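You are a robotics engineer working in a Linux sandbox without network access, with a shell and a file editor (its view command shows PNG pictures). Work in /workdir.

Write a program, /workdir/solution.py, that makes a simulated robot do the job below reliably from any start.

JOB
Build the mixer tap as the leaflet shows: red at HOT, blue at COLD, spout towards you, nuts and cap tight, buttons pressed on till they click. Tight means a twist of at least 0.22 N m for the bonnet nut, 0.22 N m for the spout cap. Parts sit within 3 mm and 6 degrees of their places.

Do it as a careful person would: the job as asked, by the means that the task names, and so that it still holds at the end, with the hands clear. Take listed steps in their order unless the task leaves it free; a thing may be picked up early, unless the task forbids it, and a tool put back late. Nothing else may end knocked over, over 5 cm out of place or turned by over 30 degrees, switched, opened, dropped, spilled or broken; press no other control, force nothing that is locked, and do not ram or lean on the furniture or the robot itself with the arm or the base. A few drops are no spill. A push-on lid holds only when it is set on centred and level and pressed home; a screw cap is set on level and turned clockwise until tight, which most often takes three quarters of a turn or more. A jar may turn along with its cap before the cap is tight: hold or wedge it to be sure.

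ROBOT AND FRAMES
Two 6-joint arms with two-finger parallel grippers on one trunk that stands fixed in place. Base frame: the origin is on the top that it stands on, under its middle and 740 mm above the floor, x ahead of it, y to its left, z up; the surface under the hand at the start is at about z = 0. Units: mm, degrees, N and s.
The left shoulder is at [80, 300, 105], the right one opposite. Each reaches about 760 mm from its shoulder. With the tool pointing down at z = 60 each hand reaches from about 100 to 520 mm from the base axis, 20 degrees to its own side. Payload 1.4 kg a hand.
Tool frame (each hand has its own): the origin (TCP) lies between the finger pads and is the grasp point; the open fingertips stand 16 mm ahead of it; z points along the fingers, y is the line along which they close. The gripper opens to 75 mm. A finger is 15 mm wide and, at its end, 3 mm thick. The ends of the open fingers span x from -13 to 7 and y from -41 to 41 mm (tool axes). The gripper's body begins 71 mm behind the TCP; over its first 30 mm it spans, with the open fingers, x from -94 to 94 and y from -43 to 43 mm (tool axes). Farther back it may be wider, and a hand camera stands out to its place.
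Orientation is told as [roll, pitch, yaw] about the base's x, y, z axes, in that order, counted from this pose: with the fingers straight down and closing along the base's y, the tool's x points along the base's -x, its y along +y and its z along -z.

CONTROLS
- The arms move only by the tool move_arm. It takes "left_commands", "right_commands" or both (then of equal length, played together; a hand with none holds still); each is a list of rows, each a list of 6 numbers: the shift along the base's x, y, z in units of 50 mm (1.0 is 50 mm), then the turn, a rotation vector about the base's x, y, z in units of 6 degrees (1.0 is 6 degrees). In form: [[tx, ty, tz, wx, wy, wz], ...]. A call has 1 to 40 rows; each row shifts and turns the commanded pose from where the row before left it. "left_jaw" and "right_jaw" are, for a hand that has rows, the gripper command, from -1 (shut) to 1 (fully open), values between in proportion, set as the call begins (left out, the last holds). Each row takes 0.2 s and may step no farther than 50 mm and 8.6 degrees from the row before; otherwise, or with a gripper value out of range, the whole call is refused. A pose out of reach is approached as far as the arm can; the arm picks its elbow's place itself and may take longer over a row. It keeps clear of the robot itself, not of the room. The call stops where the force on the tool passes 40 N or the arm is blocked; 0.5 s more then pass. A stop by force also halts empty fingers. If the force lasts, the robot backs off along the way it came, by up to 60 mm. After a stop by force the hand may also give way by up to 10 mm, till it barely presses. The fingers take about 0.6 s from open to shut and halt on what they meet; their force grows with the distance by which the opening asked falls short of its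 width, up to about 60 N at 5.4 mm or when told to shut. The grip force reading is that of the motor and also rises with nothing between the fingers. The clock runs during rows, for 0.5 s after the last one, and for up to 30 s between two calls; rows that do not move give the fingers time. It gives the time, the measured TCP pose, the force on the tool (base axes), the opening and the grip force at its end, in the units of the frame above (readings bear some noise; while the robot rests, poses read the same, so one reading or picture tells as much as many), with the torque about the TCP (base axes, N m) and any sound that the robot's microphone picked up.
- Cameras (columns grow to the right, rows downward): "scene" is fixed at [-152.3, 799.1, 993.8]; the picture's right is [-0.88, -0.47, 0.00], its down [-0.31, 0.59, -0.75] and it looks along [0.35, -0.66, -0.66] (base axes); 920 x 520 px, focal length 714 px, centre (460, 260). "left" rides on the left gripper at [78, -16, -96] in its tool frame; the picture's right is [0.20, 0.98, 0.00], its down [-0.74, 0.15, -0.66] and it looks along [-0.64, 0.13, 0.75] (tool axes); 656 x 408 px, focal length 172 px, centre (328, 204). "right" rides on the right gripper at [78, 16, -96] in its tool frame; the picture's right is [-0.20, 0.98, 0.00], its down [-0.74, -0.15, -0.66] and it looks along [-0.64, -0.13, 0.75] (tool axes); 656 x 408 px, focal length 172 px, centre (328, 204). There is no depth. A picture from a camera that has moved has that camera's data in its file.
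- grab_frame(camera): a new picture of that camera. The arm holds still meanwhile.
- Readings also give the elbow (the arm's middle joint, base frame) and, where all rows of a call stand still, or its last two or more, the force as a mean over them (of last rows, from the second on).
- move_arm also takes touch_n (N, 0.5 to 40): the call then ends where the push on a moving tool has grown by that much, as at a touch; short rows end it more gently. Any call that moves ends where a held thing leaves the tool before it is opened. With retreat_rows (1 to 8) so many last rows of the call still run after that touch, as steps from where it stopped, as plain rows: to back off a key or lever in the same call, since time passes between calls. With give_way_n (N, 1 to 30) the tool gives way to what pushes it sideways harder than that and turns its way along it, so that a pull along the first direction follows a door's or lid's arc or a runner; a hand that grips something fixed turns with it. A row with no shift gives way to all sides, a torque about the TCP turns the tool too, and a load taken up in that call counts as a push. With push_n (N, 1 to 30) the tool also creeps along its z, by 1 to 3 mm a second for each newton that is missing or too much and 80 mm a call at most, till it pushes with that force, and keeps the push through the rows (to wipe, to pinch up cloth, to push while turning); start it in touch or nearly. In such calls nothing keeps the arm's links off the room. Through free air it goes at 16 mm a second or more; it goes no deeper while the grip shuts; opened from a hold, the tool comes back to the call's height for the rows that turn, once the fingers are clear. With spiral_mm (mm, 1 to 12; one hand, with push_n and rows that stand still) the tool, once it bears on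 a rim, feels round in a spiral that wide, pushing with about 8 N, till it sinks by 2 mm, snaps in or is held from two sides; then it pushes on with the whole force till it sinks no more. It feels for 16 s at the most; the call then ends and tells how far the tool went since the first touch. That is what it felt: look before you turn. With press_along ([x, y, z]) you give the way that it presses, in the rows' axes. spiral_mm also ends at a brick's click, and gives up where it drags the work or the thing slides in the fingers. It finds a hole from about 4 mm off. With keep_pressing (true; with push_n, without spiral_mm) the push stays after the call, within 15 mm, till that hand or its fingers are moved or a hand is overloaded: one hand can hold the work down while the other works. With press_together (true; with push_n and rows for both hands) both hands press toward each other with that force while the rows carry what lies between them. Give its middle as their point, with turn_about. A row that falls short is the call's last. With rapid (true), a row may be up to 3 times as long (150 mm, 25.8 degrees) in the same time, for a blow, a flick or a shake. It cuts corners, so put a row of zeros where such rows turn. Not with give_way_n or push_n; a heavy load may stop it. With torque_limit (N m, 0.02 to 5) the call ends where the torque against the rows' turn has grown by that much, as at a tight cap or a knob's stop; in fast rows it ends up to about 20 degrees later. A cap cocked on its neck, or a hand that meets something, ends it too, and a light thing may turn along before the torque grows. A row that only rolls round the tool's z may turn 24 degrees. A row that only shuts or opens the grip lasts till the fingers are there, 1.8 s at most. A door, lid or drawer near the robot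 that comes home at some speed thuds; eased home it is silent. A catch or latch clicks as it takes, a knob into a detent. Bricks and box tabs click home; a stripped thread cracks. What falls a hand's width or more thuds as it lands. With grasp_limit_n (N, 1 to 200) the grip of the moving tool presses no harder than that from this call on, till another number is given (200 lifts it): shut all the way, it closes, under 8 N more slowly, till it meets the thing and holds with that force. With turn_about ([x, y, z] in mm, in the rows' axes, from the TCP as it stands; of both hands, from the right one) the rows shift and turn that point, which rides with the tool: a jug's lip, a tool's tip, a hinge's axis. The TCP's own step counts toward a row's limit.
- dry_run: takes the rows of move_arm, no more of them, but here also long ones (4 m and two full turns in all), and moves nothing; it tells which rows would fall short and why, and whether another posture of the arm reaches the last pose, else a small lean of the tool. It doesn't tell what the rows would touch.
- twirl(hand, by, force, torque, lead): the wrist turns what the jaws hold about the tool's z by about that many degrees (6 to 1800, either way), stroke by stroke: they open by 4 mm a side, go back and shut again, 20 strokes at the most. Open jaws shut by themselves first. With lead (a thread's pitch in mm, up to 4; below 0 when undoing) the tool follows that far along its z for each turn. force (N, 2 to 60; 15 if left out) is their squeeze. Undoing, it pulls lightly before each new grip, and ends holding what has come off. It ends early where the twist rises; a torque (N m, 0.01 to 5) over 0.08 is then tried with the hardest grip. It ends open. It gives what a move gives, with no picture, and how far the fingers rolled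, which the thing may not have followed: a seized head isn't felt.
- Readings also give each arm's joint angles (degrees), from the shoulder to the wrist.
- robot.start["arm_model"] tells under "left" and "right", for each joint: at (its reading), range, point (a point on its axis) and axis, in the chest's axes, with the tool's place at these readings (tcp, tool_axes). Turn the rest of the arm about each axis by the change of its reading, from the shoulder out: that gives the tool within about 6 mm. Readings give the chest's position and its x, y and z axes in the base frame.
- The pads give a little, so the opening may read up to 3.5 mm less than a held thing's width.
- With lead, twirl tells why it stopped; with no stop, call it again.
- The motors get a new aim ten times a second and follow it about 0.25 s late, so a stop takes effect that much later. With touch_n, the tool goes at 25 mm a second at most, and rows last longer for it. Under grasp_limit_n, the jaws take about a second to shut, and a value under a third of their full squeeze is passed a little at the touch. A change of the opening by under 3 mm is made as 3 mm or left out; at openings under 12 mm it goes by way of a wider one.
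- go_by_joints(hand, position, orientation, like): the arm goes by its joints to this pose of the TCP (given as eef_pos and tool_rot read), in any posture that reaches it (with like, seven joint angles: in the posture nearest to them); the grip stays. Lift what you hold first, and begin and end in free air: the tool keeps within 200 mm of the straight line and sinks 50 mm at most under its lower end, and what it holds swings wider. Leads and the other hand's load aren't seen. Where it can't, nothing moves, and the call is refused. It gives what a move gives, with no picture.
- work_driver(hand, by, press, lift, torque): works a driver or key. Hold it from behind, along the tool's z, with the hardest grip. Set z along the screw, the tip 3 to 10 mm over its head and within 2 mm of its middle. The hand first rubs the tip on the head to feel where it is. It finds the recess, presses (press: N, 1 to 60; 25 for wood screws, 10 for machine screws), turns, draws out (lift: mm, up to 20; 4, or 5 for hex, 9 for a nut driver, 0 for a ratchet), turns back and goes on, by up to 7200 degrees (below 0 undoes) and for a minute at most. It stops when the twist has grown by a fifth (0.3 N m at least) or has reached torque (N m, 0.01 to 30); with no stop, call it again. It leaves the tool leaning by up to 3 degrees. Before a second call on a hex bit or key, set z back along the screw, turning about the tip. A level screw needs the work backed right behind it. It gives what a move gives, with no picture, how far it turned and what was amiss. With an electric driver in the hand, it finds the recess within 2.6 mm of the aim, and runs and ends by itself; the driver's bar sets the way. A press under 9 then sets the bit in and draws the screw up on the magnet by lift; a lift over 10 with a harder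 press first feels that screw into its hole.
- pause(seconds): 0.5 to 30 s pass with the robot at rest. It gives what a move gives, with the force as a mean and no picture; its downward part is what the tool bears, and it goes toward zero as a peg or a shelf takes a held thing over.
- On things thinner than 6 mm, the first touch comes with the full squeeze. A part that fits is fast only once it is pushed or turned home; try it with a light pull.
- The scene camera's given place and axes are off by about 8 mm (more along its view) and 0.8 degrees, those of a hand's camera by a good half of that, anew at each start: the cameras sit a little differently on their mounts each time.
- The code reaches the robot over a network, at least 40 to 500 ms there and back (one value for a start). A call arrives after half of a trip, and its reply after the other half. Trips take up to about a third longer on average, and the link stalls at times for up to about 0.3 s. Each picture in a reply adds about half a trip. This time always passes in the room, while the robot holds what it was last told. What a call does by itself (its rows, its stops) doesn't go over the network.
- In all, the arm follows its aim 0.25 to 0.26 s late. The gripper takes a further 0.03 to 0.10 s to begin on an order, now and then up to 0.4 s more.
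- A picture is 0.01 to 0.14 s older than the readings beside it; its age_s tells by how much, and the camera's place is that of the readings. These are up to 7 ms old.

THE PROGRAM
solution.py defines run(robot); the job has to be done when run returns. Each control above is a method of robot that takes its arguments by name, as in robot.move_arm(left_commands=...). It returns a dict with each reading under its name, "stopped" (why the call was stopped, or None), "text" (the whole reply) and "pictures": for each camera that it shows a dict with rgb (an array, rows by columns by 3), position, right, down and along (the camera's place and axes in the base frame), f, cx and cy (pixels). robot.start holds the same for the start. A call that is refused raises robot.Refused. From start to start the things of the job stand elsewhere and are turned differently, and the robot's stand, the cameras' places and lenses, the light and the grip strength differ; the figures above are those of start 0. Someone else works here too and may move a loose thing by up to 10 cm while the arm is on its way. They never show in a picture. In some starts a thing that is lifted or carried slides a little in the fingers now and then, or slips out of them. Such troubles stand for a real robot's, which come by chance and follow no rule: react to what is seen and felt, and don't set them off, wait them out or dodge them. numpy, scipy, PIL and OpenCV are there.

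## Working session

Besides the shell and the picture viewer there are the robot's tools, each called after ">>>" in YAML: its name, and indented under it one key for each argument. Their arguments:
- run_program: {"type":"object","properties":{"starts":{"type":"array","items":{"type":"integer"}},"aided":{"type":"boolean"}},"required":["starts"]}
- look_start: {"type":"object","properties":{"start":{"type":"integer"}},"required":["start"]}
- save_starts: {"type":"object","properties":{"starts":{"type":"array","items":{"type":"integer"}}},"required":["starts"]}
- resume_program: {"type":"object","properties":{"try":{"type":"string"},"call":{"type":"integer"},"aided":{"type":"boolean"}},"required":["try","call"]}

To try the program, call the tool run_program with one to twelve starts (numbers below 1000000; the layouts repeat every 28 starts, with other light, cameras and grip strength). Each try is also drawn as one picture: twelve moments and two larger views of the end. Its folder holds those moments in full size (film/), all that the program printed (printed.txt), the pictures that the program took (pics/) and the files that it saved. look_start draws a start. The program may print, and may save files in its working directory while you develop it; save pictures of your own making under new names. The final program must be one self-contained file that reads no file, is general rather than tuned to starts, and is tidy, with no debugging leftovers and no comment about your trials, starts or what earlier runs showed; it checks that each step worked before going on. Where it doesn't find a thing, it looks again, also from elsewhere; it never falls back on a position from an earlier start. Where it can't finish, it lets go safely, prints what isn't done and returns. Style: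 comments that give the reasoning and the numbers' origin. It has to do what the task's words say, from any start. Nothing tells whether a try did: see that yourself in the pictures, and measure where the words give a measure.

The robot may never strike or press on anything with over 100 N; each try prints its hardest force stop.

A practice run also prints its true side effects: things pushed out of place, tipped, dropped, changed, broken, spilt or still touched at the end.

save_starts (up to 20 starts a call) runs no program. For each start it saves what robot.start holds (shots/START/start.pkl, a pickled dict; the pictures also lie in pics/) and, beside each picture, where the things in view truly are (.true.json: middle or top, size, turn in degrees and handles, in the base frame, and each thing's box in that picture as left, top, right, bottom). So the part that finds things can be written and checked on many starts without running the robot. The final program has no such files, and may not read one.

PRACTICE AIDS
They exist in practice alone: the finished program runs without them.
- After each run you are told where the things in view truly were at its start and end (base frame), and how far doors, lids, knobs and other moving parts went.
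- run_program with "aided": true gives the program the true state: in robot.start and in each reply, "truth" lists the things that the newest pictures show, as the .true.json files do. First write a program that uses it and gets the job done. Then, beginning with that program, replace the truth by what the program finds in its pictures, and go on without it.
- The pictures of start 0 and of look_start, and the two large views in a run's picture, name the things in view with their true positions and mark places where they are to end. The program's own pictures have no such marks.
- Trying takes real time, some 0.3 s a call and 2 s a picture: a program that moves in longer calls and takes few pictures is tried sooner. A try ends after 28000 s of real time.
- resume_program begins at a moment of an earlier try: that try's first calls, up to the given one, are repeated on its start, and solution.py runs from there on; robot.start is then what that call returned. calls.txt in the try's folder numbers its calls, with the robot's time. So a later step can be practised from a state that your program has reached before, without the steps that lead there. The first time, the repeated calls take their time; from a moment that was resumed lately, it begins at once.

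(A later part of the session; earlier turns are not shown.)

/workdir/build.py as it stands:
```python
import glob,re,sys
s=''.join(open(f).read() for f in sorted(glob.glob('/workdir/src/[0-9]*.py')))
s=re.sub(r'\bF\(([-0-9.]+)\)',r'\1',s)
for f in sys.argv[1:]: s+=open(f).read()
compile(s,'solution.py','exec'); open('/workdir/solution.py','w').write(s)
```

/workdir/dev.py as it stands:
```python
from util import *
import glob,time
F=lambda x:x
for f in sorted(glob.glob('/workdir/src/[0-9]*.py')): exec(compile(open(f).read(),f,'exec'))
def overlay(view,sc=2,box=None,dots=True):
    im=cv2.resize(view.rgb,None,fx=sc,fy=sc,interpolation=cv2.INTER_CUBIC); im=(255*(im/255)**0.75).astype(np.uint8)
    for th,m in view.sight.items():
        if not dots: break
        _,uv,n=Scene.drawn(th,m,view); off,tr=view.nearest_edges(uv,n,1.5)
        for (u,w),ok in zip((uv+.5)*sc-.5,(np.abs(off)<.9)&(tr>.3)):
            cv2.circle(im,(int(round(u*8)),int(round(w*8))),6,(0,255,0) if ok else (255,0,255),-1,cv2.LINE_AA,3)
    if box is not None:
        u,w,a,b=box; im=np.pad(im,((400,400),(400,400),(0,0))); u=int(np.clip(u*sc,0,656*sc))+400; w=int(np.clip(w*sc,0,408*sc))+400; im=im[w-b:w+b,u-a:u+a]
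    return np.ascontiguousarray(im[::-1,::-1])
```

```bash
cd /workdir; L=runs/009_start3/log.txt; grep -E "^==" $L | tr '\n' ' '; tail -n 12 $L | cut -c1-250; tail -n 8 runs/009_start1/log.txt | cut -c1-250;  awk '/^== base/,/^== deck/' $L | cut -c1-210
```

```text
== base plate 0.0 real 46s == deck cover 0.0 real 128s == valve seat 100.0 real 181s == valve seat -100.0 real 216s == hot cartridge 100.0 real 248s == cold cartridge -100.0 real 291s == bonnet nut 100.0 real 328s == bonnet nut -100.0 real 581s == bell cover 100.0 real 804s == bell cover -100.0 real 844s == tap knob 100.0 real 884s == tap knob -100.0 real 930s == hot button 100.0 real 994s == cold button -100.0 real 1028s == diverter 0.0 real 1052s == bearing ring 0.0 real 1081s          ~~~~^^^^^^^
  File "solution.py", line 1385, in run
    job.mount(part, post)
    ~~~~~~~~~^^^^^^^^^^^^
  File "solution.py", line 1430, in mount
    DEV["part"] = part; log(f"== {part.name} {post} real {_time.time() - DEV['t0']:.0f}s"); return _mount(self, part, post)
                                                                                                   ~~~~~~^^^^^^^^^^^^^^^^^^
  File "solution.py", line 1331, in mount
    raise Trouble(f"the hand finds no way to mount the {part.name}")
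<run_path>.Trouble: the hand finds no way to mount the bearing ring

END [('base plate', array([ 0.9, -0.1, 29.9])), ('deck cover', array([-0.1,  0.1, 34.7])), ('valve seat', array([ -0., 100.,  36.])), ('valve seat', array([  -0., -100.,   36.])), ('hot cartridge', array([  0.5, 100. ,  47.6])), ('cold cartridge', ar
  File "solution.py", line 1333, in mount
    self.take(arm, part, lean, take)
    ~~~~~~~~~^^^^^^^^^^^^^^^^^^^^^^^
  File "solution.py", line 1262, in take
    raise Trouble(f"the {part.name} is not where it was")
<run_path>.Trouble: the bell cover is not where it was

END [('base plate', array([-0.1,  0. , 31.1])), ('deck cover', array([ 0.8,  0.7, 34.9])), ('valve seat', array([  0., 100.,  36.])), ('valve seat', array([  -0., -100.,   36.])), ('hot cartridge', array([  0.4, 100. ,  48.2])), ('cold cartridge', ar
== base plate 0.0 real 46s
  PLAN right base plate [334.4 108.6  14. ] [34.  10.   0.7 90.4]
  64 r take/travel 24 {'right_jaw': 1.0} tcp [ 13.1 297.6  40.8] F [1.7 2.3 0.4] w 75.0 g 0.0 right joints allow a turn about the tool's z of: [60.0, -10.0]
  LOOK 16 mount/take base plate sup 0.87 at [ 15.9 296.8  14. ] tilt [0. 0.] hd 90.7 
  65 r take/settle 3  tcp [ 14.  296.5  44. ] F [-0.8 -0.1 -0.7] w 75.0 g 0.0 right joints allow a turn about the tool's z of: [60.0, -10.0]
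  67 r mount/take 4  tcp [ 14.2 296.6  28.3] F [1.5 2.2 0.7] w 75.0 g 0.0 right joints allow a turn about the tool's z of: [60.0, -20.0]
  LOOK 17 mount/take base plate sup 0.86 at [ 15.9 296.7  14. ] tilt [-0. -0.] hd 90.7 {'spout': 0.38}
  69 r take/settle 3  tcp [ 13.9 295.8  26.6] F [1.8 2.9 0.6] w 75.0 g 0.0 right joints allow a turn about the tool's z of: [60.0, -30.0]
  70 r take/settle 3  tcp [ 14.2 297.4  28.2] F [-1.2 -0.7 -1. ] w 75.0 g 0.1 right joints allow a turn about the tool's z of: [60.0, -30.0]
  71 r take/settle 3  tcp [ 14.8 298.2  30.4] F [-0.6 -1.6 -1.1] w 75.0 g 0.1 right joints allow a turn about the tool's z of: [60.0, -30.0]
  74 r mount/take 5 {'grasp_limit_n': 40, 'right_jaw': -1.0} tcp [ 15.2 298.5  30.9] F [-1.7 -2.9 -0.7] w 54.3 g 37.5 right joints allow a turn about the tool's z of: [60.0, -30.0]
  75 r mount/take 4  tcp [ 15.  298.7  47.9] F [-1.6 -2.6 -0.5] w 54.3 g 37.2 foot [ 16.1 298.8  31.6] right joints allow a turn about the tool's z of: [60.0, -10.0]
  LOOK 18 mount/take base plate sup 0.78 at [ 17.6 298.8  34.9] tilt [-0.7 -0.4] hd 90.6 inhand [-0.3 -0.2 14.8] 
  81 r mount/travel 20  tcp [ -1.5  -3.5 131.8] F [0.4 0.1 0.6] w 54.3 g 37.4 foot [ -1.4  -0.7 117.2] right joints allow a turn about the tool's z of: [190.0, -50.0]
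  LOOK 19 mount/align base plate sup 0.78 at [ -0.   -1.9 117.2] tilt [0.3 0.4] hd 179.8 inhand [-0.3 -0.2 14.7] 
  83 r align/settle 3  tcp [ -0.7  -2.5 127.2] F [0.9 0.8 0.1] w 54.3 g 37.5 foot [ -0.5   0.4 112.8] right joints allow a turn about the tool's z of: [190.0, -50.0]
  84 r align/settle 3  tcp [ -0.3  -3.1 126.6] F [ 0.7 -0.6 -1. ] w 54.3 g 36.9 foot [ -0.1  -0.3 112.2] right joints allow a turn about the tool's z of: [190.0, -50.0]
  LOOK 20 mount/align base plate sup 0.79 at [  1.4   0.4 112.8] tilt [ 0.1 -0.3] hd -179.3 inhand [-0.3 -0.3 14.6] {'diverter': 0.35}
  86 r align/settle 3  tcp [ -0.4  -2.9 126.1] F [ 0.9 -0.2  0.2] w 54.3 g 37.3 foot [ -0.2  -0.1 111.8] right joints allow a turn about the tool's z of: [190.0, -50.0]
  LOOK 21 mount/align base plate sup 0.81 at [  1.5  -0.3 111.6] tilt [0. 0.] hd -179.3 inhand [-0.3 -0.3 14.5] {'diverter': 0.42}
  88 r align/settle 3  tcp [ -0.8  -2.7 126. ] F [-0.9  0.1 -1.1] w 54.3 g 37.2 foot [ -0.6   0.  111.7] right joints allow a turn about the tool's z of: [190.0, -50.0]
  89 r align/settle 3  tcp [  0.7  -3.1 127. ] F [-0.9 -0.9 -1.3] w 54.3 g 37.2 foot [  0.9  -0.3 112.8] right joints allow a turn about the tool's z of: [190.0, -50.0]
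  LOOK 22 mount/align base plate sup 0.84 at [  2.8  -0.3 112.6] tilt [-0.1 -0.1] hd -179.7 inhand [-0.3 -0.3 14.5] 
  91 r align/settle 3  tcp [  0.3  -2.4 126.9] F [0.2 0.1 0.1] w 54.3 g 38.0 foot [  0.6   0.3 112.6] right joints allow a turn about the tool's z of: [190.0, -50.0]
  92 r align/settle 3  tcp [  0.2  -2.7 126.3] F [-0.2  0.6 -0.9] w 54.3 g 36.6 foot [  0.5   0.1 112. ] right joints allow a turn about the tool's z of: [190.0, -50.0]
  LOOK 23 mount/align base plate sup 0.83 at [  2.6  -0.1 112.2] tilt [ 0.1 -0.1] hd -179.8 inhand [-0.3 -0.3 14.5] {'diverter': 0.43}
  94 r align/settle 3  tcp [  0.5  -2.9 126.5] F [-0.5  0.7 -0.9] w 54.3 g 36.8 foot [  0.8  -0.2 112.3] right joints allow a turn about the tool's z of: [190.0, -50.0]
  96 r align/settle 3  tcp [  0.2  -2.1 126.2] F [ 0.4  0.5 -0.2] w 54.3 g 37.2 foot [  0.4   0.7 112. ] right joints allow a turn about the tool's z of: [190.0, -50.0]
  98 r mount/mount 7 {'touch_n': 8} tcp [ -0.9  -3.  116.9] F [-0.3  0.5  0.5] w 54.3 g 37.1 foot [ -0.7  -0.2 102.7] right joints allow a turn about the tool's z of: [190.0, -50.0]
  LOOK 24 mount/mount base plate sup 0.73 at [  0.8  -0.4 102.7] tilt [0.4 0.1] hd -179.8 inhand [-0.3 -0.3 14.4] 
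  101 r mount/mount 8 {'touch_n': 10} tcp [-1.5 -3.3 91.7] F [ 0.5 -1.   0.3] w 54.3 g 37.1 foot [-1.3 -0.6 77.5] right joints allow a turn about the tool's z of: [190.0, -50.0]
  LOOK 25 mount/align base plate sup 0.83 at [ 0.8 -0.4 77.6] tilt [ 0.3 -0.1] hd -179.8 inhand [-0.3 -0.3 14.4] 
  103 r align/settle 3  tcp [-1.6 -2.8 91.3] F [-0.4  0.  -0.3] w 54.3 g 36.7 foot [-1.4 -0.1 77.1] right joints allow a turn about the tool's z of: [190.0, -50.0]
  104 r align/settle 3  tcp [-1.2 -3.4 91.1] F [ 0.4 -0.3 -0.7] w 54.3 g 37.7 foot [-1.  -0.6 76.9] right joints allow a turn about the tool's z of: [190.0, -50.0]
  LOOK 26 mount/align base plate sup 0.85 at [ 0.8 -0.4 76.8] tilt [ 0.2 -0.1] hd -179.6 inhand [-0.3 -0.4 14.4] {'diverter': 0.44}
  106 r align/settle 3  tcp [-1.2 -3.1 90.9] F [-1.4  0.4 -0.7] w 54.3 g 36.9 foot [-0.9 -0.3 76.8] right joints allow a turn about the tool's z of: [190.0, -50.0]
  108 r align/settle 3  tcp [-1.5 -2.8 90.3] F [0.5 0.5 0. ] w 54.3 g 37.3 foot [-1.2 -0.  76.2] right joints allow a turn about the tool's z of: [190.0, -50.0]
  LOOK 27 mount/align base plate sup 0.85 at [ 0.6 -0.2 76.2] tilt [ 0.2 -0.1] hd -179.6 inhand [-0.3 -0.4 14.4] 
  109 r align/settle 3  tcp [-1.2 -3.6 90.3] F [ 0.9  0.5 -0.1] w 54.3 g 37.2 foot [-0.9 -0.9 76.1] right joints allow a turn about the tool's z of: [190.0, -50.0]
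  111 r align/settle 3  tcp [-1.3 -2.9 91. ] F [-1.9 -0.2 -1.2] w 54.3 g 37.2 foot [-1.  -0.2 76.8] right joints allow a turn about the tool's z of: [190.0, -50.0]
  LOOK 28 mount/align base plate sup 0.85 at [ 0.8 -0.2 77.2] tilt [ 0.3 -0. ] hd -179.6 inhand [-0.3 -0.4 14.4] 
  112 r align/settle 3  tcp [-1.  -2.8 91. ] F [-2.2 -1.  -1.4] w 54.3 g 37.2 foot [-0.7 -0.1 76.9] right joints allow a turn about the tool's z of: [190.0, -50.0]
  114 r align/settle 3  tcp [-0.7 -3.5 91.3] F [0.7 0.6 0. ] w 54.3 g 37.4 foot [-0.4 -0.7 77.2] right joints allow a turn about the tool's z of: [190.0, -50.0]
  LOOK 29 mount/align base plate sup 0.86 at [ 0.8 -0.4 77.1] tilt [ 0.4 -0.1] hd -179.6 inhand [-0.3 -0.4 14.4] 
  116 r align/settle 3  tcp [-1.1 -3.  91.2] F [-0.3  0.3 -0.2] w 54.3 g 37.6 foot [-0.8 -0.3 77. ] right joints allow a turn about the tool's z of: [190.0, -50.0]
  117 r align/settle 3  tcp [-1.  -3.  91.2] F [-2.1 -1.  -1.3] w 54.3 g 36.8 foot [-0.7 -0.3 77. ] right joints allow a turn about the tool's z of: [190.0, -50.0]
  119 r mount/mount 7 {'touch_n': 8} tcp [-1.2 -3.2 83.5] F [-0.7  0.7  0.5] w 54.3 g 37.3 foot [-0.9 -0.5 69.4] right joints allow a turn about the tool's z of: [190.0, -50.0]
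  LOOK 30 mount/mount base plate sup 0.79 at [ 0.8 -0.3 69.6] tilt [ 0.4 -0.1] hd -179.6 inhand [-0.3 -0.4 14.4] {'diverter': 0.41}
  122 r mount/mount 9 {'touch_n': 12} tcp [-1.9 -2.9 49.7] F [-0.3 -0.5  0. ] w 54.3 g 37.4 foot [-1.6 -0.1 35.6] right joints allow a turn about the tool's z of: [190.0, -50.0]
  LOOK 31 mount/mount base plate sup 0.77 at [ 0.7 -0.4 35.5] tilt [ 0.2 -0.4] hd -179.7 inhand [-0.3 -0.4 14.4] {'cold cartridge': 0.39, 'diverter': 0.39}
  125 r mount/let_go 4 {'right_jaw': 0.73} tcp [-0.1 -1.9 48.7] F [-1.1 -1.5 -0.2] w 65.5 g 0.2 right joints allow a turn about the tool's z of: [190.0, -50.0]
  126 r mount/withdraw 4  tcp [ 0.9 -1.4 60.5] F [ 0.3  0.7 -0.9] w 65.5 g 0.1 right joints allow a turn about the tool's z of: [190.0, -50.0]
  LOOK 32 mount/mount base plate sup 0.78 at [ 0.8 -0.5 29.9] tilt [-0.8 -0.3] hd -179.7 {'diverter': 0.42}
== deck cover 0.0 real 128s
```

View /workdir/runs/009_start3/film.png

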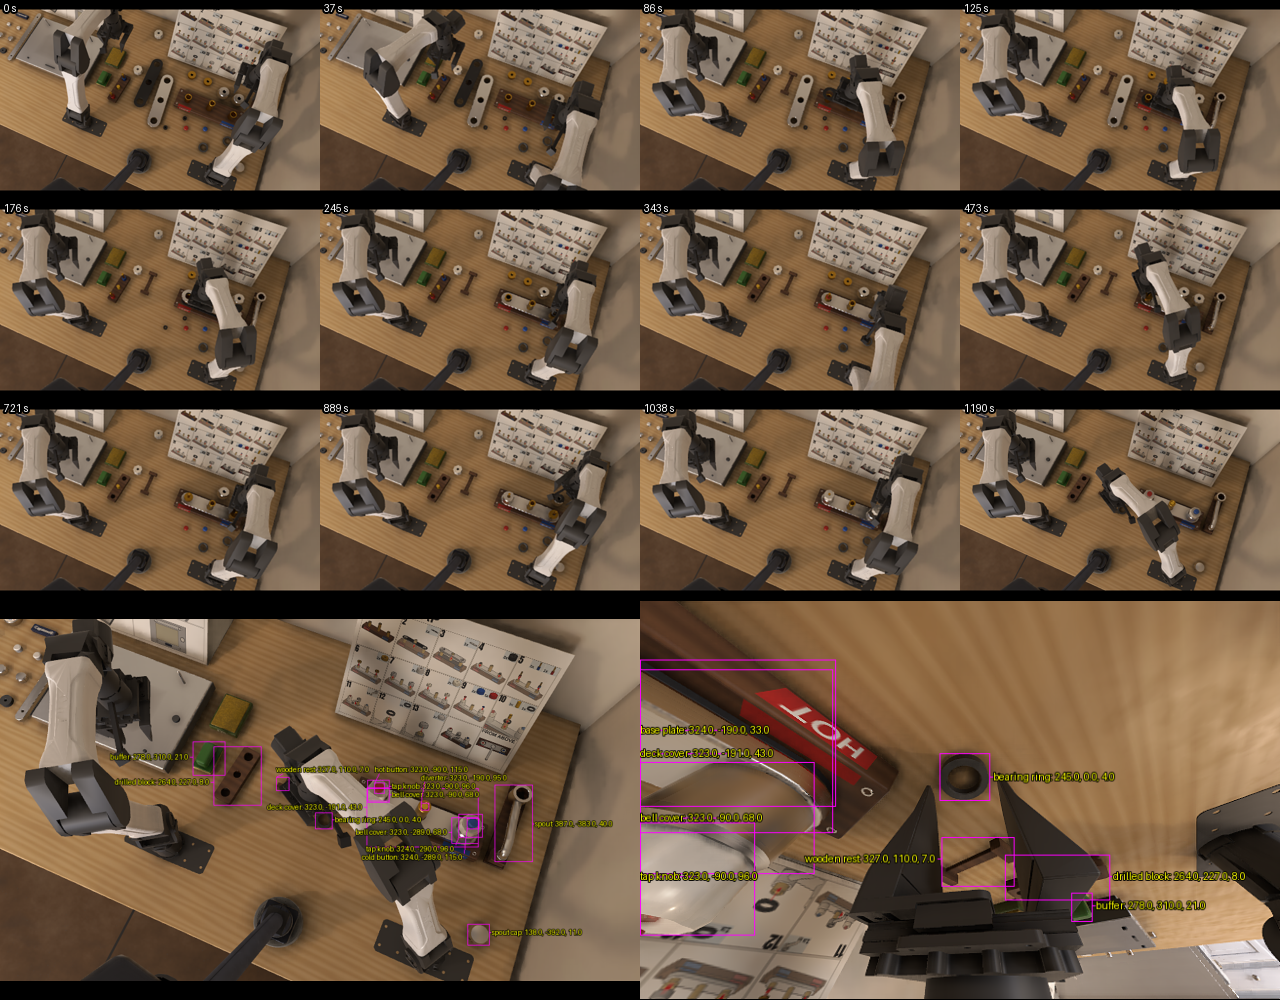

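```bash
cd /workdir && wc -l src/*.py hook.py build.py dev.py && ls runs
```

```text
  103 src/10_base.py
  141 src/20_shapes.py
  117 src/25_parts.py
  368 src/30_vision.py
  123 src/35_find.py
   69 src/40_room.py
  150 src/50_arm.py
  314 src/60_job.py
   52 hook.py
    5 build.py
   14 dev.py
 1456 total
003_start0
004_start0
005_start0
005_start2
006_start0
007_start1
007_start12
007_start16
007_start17
007_start3
007_start7
008_start1
008_start7
009_start1
009_start3
```

```bash
cd /workdir && cat src/10_base.py src/20_shapes.py src/25_parts.py
```

```text
"""Builds the mixer tap of the leaflet."""
from functools import cached_property, lru_cache
from typing import NamedTuple

import cv2
import numpy as np
from scipy.spatial import ConvexHull
from scipy.spatial.transform import Rotation

UP = np.array([0.0, 0.0, 1.0])
RAD = np.pi / 180
TOOL_DOWN = np.diag([-1.0, 1.0, -1.0])  # the tool's axes at roll = pitch = yaw = 0
JOINTS = [0, 1, 3, 4, 5, 6]             # the third of the seven listed joints never moves


class Trouble(Exception):
    """A step did not work; the message says what is amiss."""


def turn(degrees):
    """The matrix of a rotation vector given in degrees."""
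    angle = np.linalg.norm(degrees)
    if angle < 1e-9:
        return np.eye(3)
    x, y, z = np.asarray(degrees) / angle
    k = np.array([[0, -z, y], [z, 0, -x], [-y, x, 0]])
    return np.eye(3) + np.sin(angle * RAD) * k + (1 - np.cos(angle * RAD)) * k @ k


def turn_of(matrix):
    return Rotation.from_matrix(matrix).as_rotvec(degrees=True)


def aligning(a, b):
    """The least rotation that takes the direction a to the direction b."""
    axis = np.cross(a, b)
    size = np.linalg.norm(axis)
    angle = np.arctan2(size, np.dot(a, b)) / RAD
    return turn(axis / size * angle if size > 1e-9 else [angle, 0, 0])


def attitude(yaw, lean=0.0):
    """Tool axes: fingers down, leaning about their closing line (tips away from the camera)."""
    return turn(yaw * UP) @ turn([0, -lean, 0]) @ TOOL_DOWN


def heading(axes):
    """Yaw of a frame's y axis, which for the tool is its closing line."""
    return np.arctan2(-axes[0, 1], axes[1, 1]) / RAD


def wrapped(degrees):
    return (degrees + 180) % 360 - 180


def twists(axes, points):
    """6 x n: the motions (shift at the origin, spin) of one degree about each axis."""
    spin = np.asarray(axes) * RAD
    return np.hstack([np.cross(points, spin), spin]).T


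def free_twists(point, axes=np.eye(3)):
    """6 x 6: shifts of 1 mm along the axes, then turns of one degree about them."""
    return np.hstack([np.vstack([axes, np.zeros((3, 3))]), twists(axes.T, point)])


class Chain:
    """The arm as its motors believe it to be (robot.start["arm_model"])."""

    def __init__(self, model, chest):
        self.home = np.array(model["at"])[JOINTS]
        self.limits = np.array(model["range"])[JOINTS]
        self.points = np.array(model["point"])[JOINTS] + chest
        axes = np.array(model["axis"])[JOINTS]
        self.axes = axes / np.linalg.norm(axes, axis=1)[:, None]
        self.tcp = np.array(model["tcp"]) + chest
        self.tool = Rotation.from_matrix(np.array(model["tool_axes"]).T).as_matrix()

    def forward(self, q):
        """TCP, tool axes, and each joint's axis and a point on it."""
        spin, shift = np.eye(3), np.zeros(3)
        axes, points = np.empty((6, 3)), np.empty((6, 3))
        for i in range(6):
            axes[i], points[i] = spin @ self.axes[i], spin @ self.points[i] + shift
            spin = spin @ turn(self.axes[i] * (q[i] - self.home[i]))
            shift = points[i] - spin @ self.points[i]
        return spin @ self.tcp + shift, spin @ self.tool, axes, points

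    def inverse(self, p, R, q):
        """Joint angles for a pose by damped Newton steps from q, and whether they reach it."""
        for _ in range(30):
            at, tool, axes, points = self.forward(q)
            error = np.r_[p - at, 3 * turn_of(R @ tool.T)]  # a degree weighs as 3 mm
            if np.linalg.norm(error) < 0.02:
                return q, True
            jacobian = np.vstack([np.cross(axes, at - points).T * RAD, 3 * axes.T])
            step = np.linalg.solve(jacobian.T @ jacobian + 0.003 * np.eye(6), jacobian.T @ error)
            q = q + step * min(1.0, 25 / np.abs(step).max())
        return q, False

    def margin(self, q):
        """Degrees to the nearest end stop."""
        return min((q - self.limits[:, 0]).min(), (self.limits[:, 1] - q).min())


# ---------------------------------------------------------------------------- shapes

class Solid:
    """A convex lump that hides what lies behind it and stands in the hand's way."""

    def __init__(self, corners):
        self.corners = np.array(corners, float)
        self.hull = ConvexHull(self.corners)
        self.planes = np.unique(self.hull.equations.round(4), axis=0)
        self.middle = self.corners.mean(0)
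        self.radius = np.linalg.norm(self.corners - self.middle, axis=1).max()

    def surface(self, step=7):
        """Points all over the lump, about so many mm apart."""
        points = []
        for triangle in self.corners[self.hull.simplices]:
            n = int(np.ptp(triangle, axis=0).max() / step * 1.5) + 1
            shares = [(i, j, n - i - j) for i in range(n + 1) for j in range(n + 1 - i)]
            points.append(np.array(shares) @ triangle / n)
        points = np.vstack(points)
        kept = np.unique(np.floor(points / step), axis=0, return_index=True)[1]
        return np.vstack([self.corners, points[kept]])

    def hides(self, points, eye, grow):
        """Which lines of sight pass through the lump when it is grown by so many mm each."""
        rays, aim = eye - points, self.middle - eye
        miss = aim @ aim - (rays @ aim) ** 2 / (rays * rays).sum(1)
        near = np.flatnonzero(miss < (self.radius + 3) ** 2)
        hidden = np.zeros(len(points), bool)
        if len(near):
            normals = self.planes[:, :3].T
            slope = rays[near] @ normals + 1e-9
            cut = (grow[near, None] - self.planes[:, 3] - points[near] @ normals) / slope
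            enter = np.where(slope < 0, cut, 0).max(1)
            hidden[near] = np.maximum(enter, 0) < np.where(slope > 0, cut, 1).min(1)
        return hidden


def circle(radius, z, x=0.0, y=0.0, count=16, arc=(0, 360)):
    angles = (arc[0] + (arc[1] - arc[0]) * (np.arange(count) + 0.5) / count) * RAD
    return np.c_[x + radius * np.cos(angles), y + radius * np.sin(angles), np.full(count, z)]


class Shape:
    """A thing's edges, solids and colours in its own frame, z up from its foot.

    Edges of one patch number lie close together, so that a small error of the camera's
    pose shifts them in the picture as one; patch -1 serves only for the last, fine fit."""

    def __init__(self):
        self.marks = np.zeros((0, 7))  # point, tangent and patch of each edge sample
        self.rods, self.solids, self.skin = [], [], []

    def mark(self, points, tangents, patch):
        rows = np.c_[points, np.broadcast_to(tangents, points.shape), np.full(len(points), patch)]
        self.marks = np.vstack([self.marks, rows])
        return self

    def line(self, a, b, patch=-1, step=5):
        a, b = np.array(a, float), np.array(b, float)
        length = np.linalg.norm(b - a)
        shares = np.linspace(0, 1, max(3, round(length / step)) + 2)[1:-1, None]
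        return self.mark(a + (b - a) * shares, (b - a) / length, patch)

    def rim(self, radius, z, x=0.0, y=0.0, patch=0, arc=(0, 360)):
        count = max(4, round((6 + 1.5 * round(radius)) * (arc[1] - arc[0]) / 360))
        points = circle(radius, z, x, y, count, arc)
        return self.mark(points, np.cross(UP, points - (x, y, z)) / radius, patch)

    def rod(self, a, b, radius, end_radius=None, patch=0, outline=True):
        """A cylinder or cone; where its outline lies depends on the eye."""
        a, b = np.array(a, float), np.array(b, float)
        end_radius = end_radius or radius
        if outline:
            self.rods.append((a, b, radius, end_radius, patch))
        ring = circle(1, 0) @ aligning(UP, b - a).T
        return self.solid(np.vstack([a + radius * ring, b + end_radius * ring]))

    def drum(self, radius, foot, top, top_radius=None, x=0.0, y=0.0, patch=0, outline=True):
        return self.rod((x, y, foot), (x, y, top), radius, top_radius, patch, outline)

    def solid(self, corners):
        self.solids.append(Solid(corners))
        return self

    def box(self, xs, ys, zs):
        return self.solid([(x, y, z) for x in xs for y in ys for z in zs])

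    def paint(self, colour, points, weight=1.0):
        """These points have that colour; with a weight below zero, they have not."""
        self.skin += [(colour, np.array(point, float), weight / len(points)) for point in points]
        return self

    @cached_property
    def cloud(self):
        return np.vstack([solid.surface(7 if solid.radius < 80 else 12) for solid in self.solids])

    def edges(self, eye):
        """The edge samples as seen from a point of the thing's frame, hidden ones too."""
        found = [self.marks]
        for a, b, radius, end_radius, patch in self.rods:
            length = np.linalg.norm(b - a)
            axis = (b - a) / length
            level = (eye - a) @ axis
            out = eye - a - level * axis
            gap = np.linalg.norm(out) + 1e-6
            cos = np.clip((radius + (end_radius - radius) * level / length) / gap, -1, 1)
            shares = np.linspace(0, 1, max(2, round(length / 4)) + 2)[1:-1, None]
            for sin in np.sqrt(1 - cos * cos) * np.array([-1, 1]):
                side = (cos * out + sin * np.cross(axis, out)) / gap
                along = b - a + (end_radius - radius) * side
                steady = np.r_[along / np.linalg.norm(along), patch]
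                found.append(np.c_[a + radius * side + shares * along,
                                   np.tile(steady, (len(shares), 1))])
        return np.vstack(found)


@lru_cache(None)
def hand_shape(side, opening):
    """The gripper in its tool frame, measured in its own camera's pictures.

    Each finger is a wedge with a straight side towards the camera. The two differ a little,
    and the left gripper is the mirror image of the right one."""
    shape = Shape()
    for sign, (back_low, back_high), shoulder in ((-1, (-11.6, -46.9), (5.1, 24.0, -67.0)),
                                                  (1, (-15.1, -39.4), (7.0, 25.1, -59.0))):
        def at(x, out, z):
            return x, side * sign * (opening / 2 + out), z
        ridge = [at(7.5, 1.4, 15), at(7.2, 6.7, -13.2), at(6.1, 23.0, -49.1), at(*shoulder)]
        for a, b in zip(ridge, ridge[1:]):
            shape.line(a, b, patch=0 if sign < 0 else 1, step=3)
        shape.line(at(5.7, 0.3, 15.5), at(5.7, 2.3, 15.5), patch=0 if sign < 0 else 1)
        shape.line(at(back_low, 0, 8), at(back_high, 0, -40), patch=0 if sign < 0 else 1)
        back = [at(back_low, 0, 8), at(back_high, 0, -40), at(back_high, 8, -40)]
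        tip = [at(x, out, 15.5) for x in (-7, 6.5) for out in (0, 2)]
        shape.solid(tip + back[:1] + ridge[:2] + [at(7, 0, -13), at(-27, 0, -13), at(-27, 4, -13)])
        shape.solid(ridge[1:] + back[1:] + [at(7, 0, -13), at(-27, 0, -13), at(-27, 4, -13),
                                            at(7, 0, -68), at(-70, 0, -68), at(-70, 20, -68)])
    return shape.box((-94, 8), (-46, 46), (-200, -69))


# The parts' dimensions were measured by fitting these edges to calibrated pictures.
BOARD, SIDE_TOP, MIDDLE_TOP, PITCH = F(30.6), F(74.1), F(108.9), 100.0


def strip(xs, ys, z, counts=(2, 6)):
    return [(x, y, z) for x in np.linspace(*xs, counts[0]) for y in np.linspace(*ys, counts[1])]


def body_shape():
    """The board with its three posts: HOT at +y, the front at -x."""
    shape, wide, long = Shape(), F(41.2), F(148.6)
    shape.box((-wide, wide), (-long, long), (0, BOARD))
    shape.line((wide, -long, BOARD), (wide, long, BOARD), step=10)
    shape.line((-wide, -long, 0), (-wide, long, 0), step=10)
    outer = F(13.5)
    shape.rim(outer, MIDDLE_TOP).rim(F(7.7), MIDDLE_TOP).drum(F(13.1), BOARD, MIDDLE_TOP, patch=-1)
    near, far, inner, outer = F(-40.2), F(-29.2), F(69.9), F(130.4)
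    for patch, sign, colour in ((1, 1, "red"), (4, -1, "blue")):
        y = sign * PITCH
        shape.rim(F(14.6), SIDE_TOP, 0, y, patch).rim(F(9.5), SIDE_TOP, 0, y, patch)
        shape.drum(F(14.1), BOARD, SIDE_TOP, y=y, patch=patch)
        label = [(near, sign * inner, BOARD), (far, sign * inner, BOARD),
                 (far, sign * outer, BOARD), (near, sign * outer, BOARD)]
        for a, b in zip(label, label[1:] + label[:1]):
            shape.line(a, b, patch + 1, step=4)
        shape.rim(F(4.4), BOARD, -31, sign * 139, patch + 1).rim(F(4.4), BOARD, 31, sign * 139, patch + 2)
        shape.line((-wide, sign * long, BOARD), (wide, sign * long, BOARD), patch + 2)
        shape.paint(colour, strip((-38, -32), (sign * 76, sign * 124), BOARD), 0.45)
    return shape.paint("teak", strip((-20, 30), (-55, 55), BOARD), 0.1)


def plate_shape(colour, half, top, rim, holes):
    """A strip with round ends and a hole for each post."""
    shape = Shape()
    for patch, y in enumerate((0, PITCH, -PITCH)):
        shape.rim(holes[patch > 0], top, 0, y, patch)
    for patch, sign in ((1, 1), (2, -1)):
        shape.rim(rim, top, 0, sign * (half - rim), patch, arc=(90 - 90 * sign, 270 - 90 * sign))
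        shape.line((sign * rim, -PITCH, top), (sign * rim, PITCH, top))
    shape.solid(np.vstack([circle(rim, z, 0, y) for z in (0, top) for y in (half - rim, rim - half)]))
    shape.paint(colour, [(0, y, top) for y in (0, PITCH, -PITCH)], -0.3)
    shape.paint(colour, strip((-35, 35), (-110, 110), top) + [(0, 138, top), (0, -138, top)], -0.7)
    return shape.paint(colour, strip((-21, 21), (-110, 110), top, (2, 12)))


def round_shape(colour, radius, top, rim, hole=None, foot=True):
    """An upright cylinder whose top face has the radius rim, and perhaps a hole."""
    shape = Shape().rim(rim, top).drum(radius, 0, top - max(0, radius - rim), outline=top > 12)
    if foot:
        shape.rim(radius, 0)
    if hole:
        shape.rim(hole, top)
    shape.paint(colour, circle(1, top, count=3), -0.3 if hole else 0.3)
    shape.paint(colour, circle(1.3 * radius + 3, top), -1)
    return shape.paint(colour, circle((rim + (hole or 0)) / 2, top, count=10))


def cartridge_shape(colour):
    radius, shoulder = F(9.5), F(27.6)
    shape = Shape().drum(radius, 0, shoulder).rim(radius, 0).rim(F(9.3), shoulder)
    shape.drum(F(4.7), shoulder, 65).rim(F(5.0), F(65.1))
    return shape.paint(colour, circle(7, shoulder, count=10), 1.3).paint("brass", circle(2, 65), 0.3)


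def button_shape(colour):
    """A chamfered head on a peg."""
    radius, brim = F(9.9), F(8.6)
    shape = Shape().rim(radius, brim).rim(F(7.2), 12).drum(5, 0, 7, outline=False)
    shape.solid(np.vstack([circle(radius, 7), circle(radius, brim), circle(7.2, 12)]))
    return shape.paint(colour, circle(5, 12, count=10)).paint(colour, circle(15, 12), -1)


def spout_shape():
    """The hub stands at the origin; the tube runs along -x, where it is to point."""
    top, radius, tube, reach = F(32.6), F(20.5), F(8.9), F(-152.6)
    shape = Shape().rim(radius, top).rim(F(13.1), top).drum(radius, 0, top)
    path = [(-22, 0, F(17.7)), (-70, 0, F(32.1)), (-120, 0, F(51.6)), (-145, 0, F(54.0))]
    for a, b, patch in zip(path, path[1:], (0, 1, 2)):
        shape.rod(a, b, tube, patch=patch)
    shape.drum(F(10.9), 28, 41, x=reach, patch=2).rim(F(11.3), F(39.9), x=reach, patch=2, arc=(80, 280))
    shape.paint("pale", [(-50, 0, 33), (-95, 0, 48), (-125, 0, 60), (-140, 0, 60)], 0.4)
    shape.paint("teak", strip((-120, -35), (-20, 20), -2, (6, 2)), 0.4)  # its cradle
    shape.paint("pale", circle(4, top, count=4), -0.5)
    return shape.paint("pale", circle(17, top, count=8), 0.5)


def holder_shape():
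    wide, long, top = F(21.6), F(70.2), F(16.8)
    shape = Shape().box((-wide, wide), (-long, long), (0, top))
    for patch, sign in ((0, 1), (1, -1)):
        shape.line((-wide, sign * long, top), (wide, sign * long, top), patch)
        shape.line((wide, 0, top), (wide, sign * long, top), patch)
        shape.line((-wide, 0, top), (-wide, sign * long, top), patch)
    shape.paint("teak", strip((-29, 29), (-64, 64), top) + strip((-12, 12), (-78, 78), top, (5, 2)), -1)
    return shape.paint("teak", strip((-16, 16), (-64, 64), top, (2, 10)))


SHAPES = {
    "body": body_shape(),
    "base plate": plate_shape("dark", F(127.6), 5, F(27.2), (F(14.0), F(15.1))),
    "deck cover": plate_shape("pale", F(128.6), 16, F(28.0), (F(14.1), F(15.0))),
    "valve seat": round_shape("dark", F(9.0), 10, F(9.4), F(3.8)),
    "hot cartridge": cartridge_shape("red"),
    "cold cartridge": cartridge_shape("blue"),
    "bonnet nut": round_shape("brass", F(18.6), 14, F(18.5), F(5.1)),
    "bell cover": round_shape("pale", F(25.8), 33, F(21.3), F(7.1)),
    "tap knob": round_shape("white", F(20.7), 24, F(19.8), F(5.4)),
    "hot button": button_shape("red"),
    "cold button": button_shape("blue"),
    "diverter": round_shape("brass", F(7.5), 29, F(7.5)),
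    "bearing ring": round_shape("dark", F(20.3), 8, F(20.6), F(13.9)),
    "spout": spout_shape(),
    "spout cap": round_shape("pale", F(19.8), 20, F(18.0)),
    "holder": holder_shape(),
}
```

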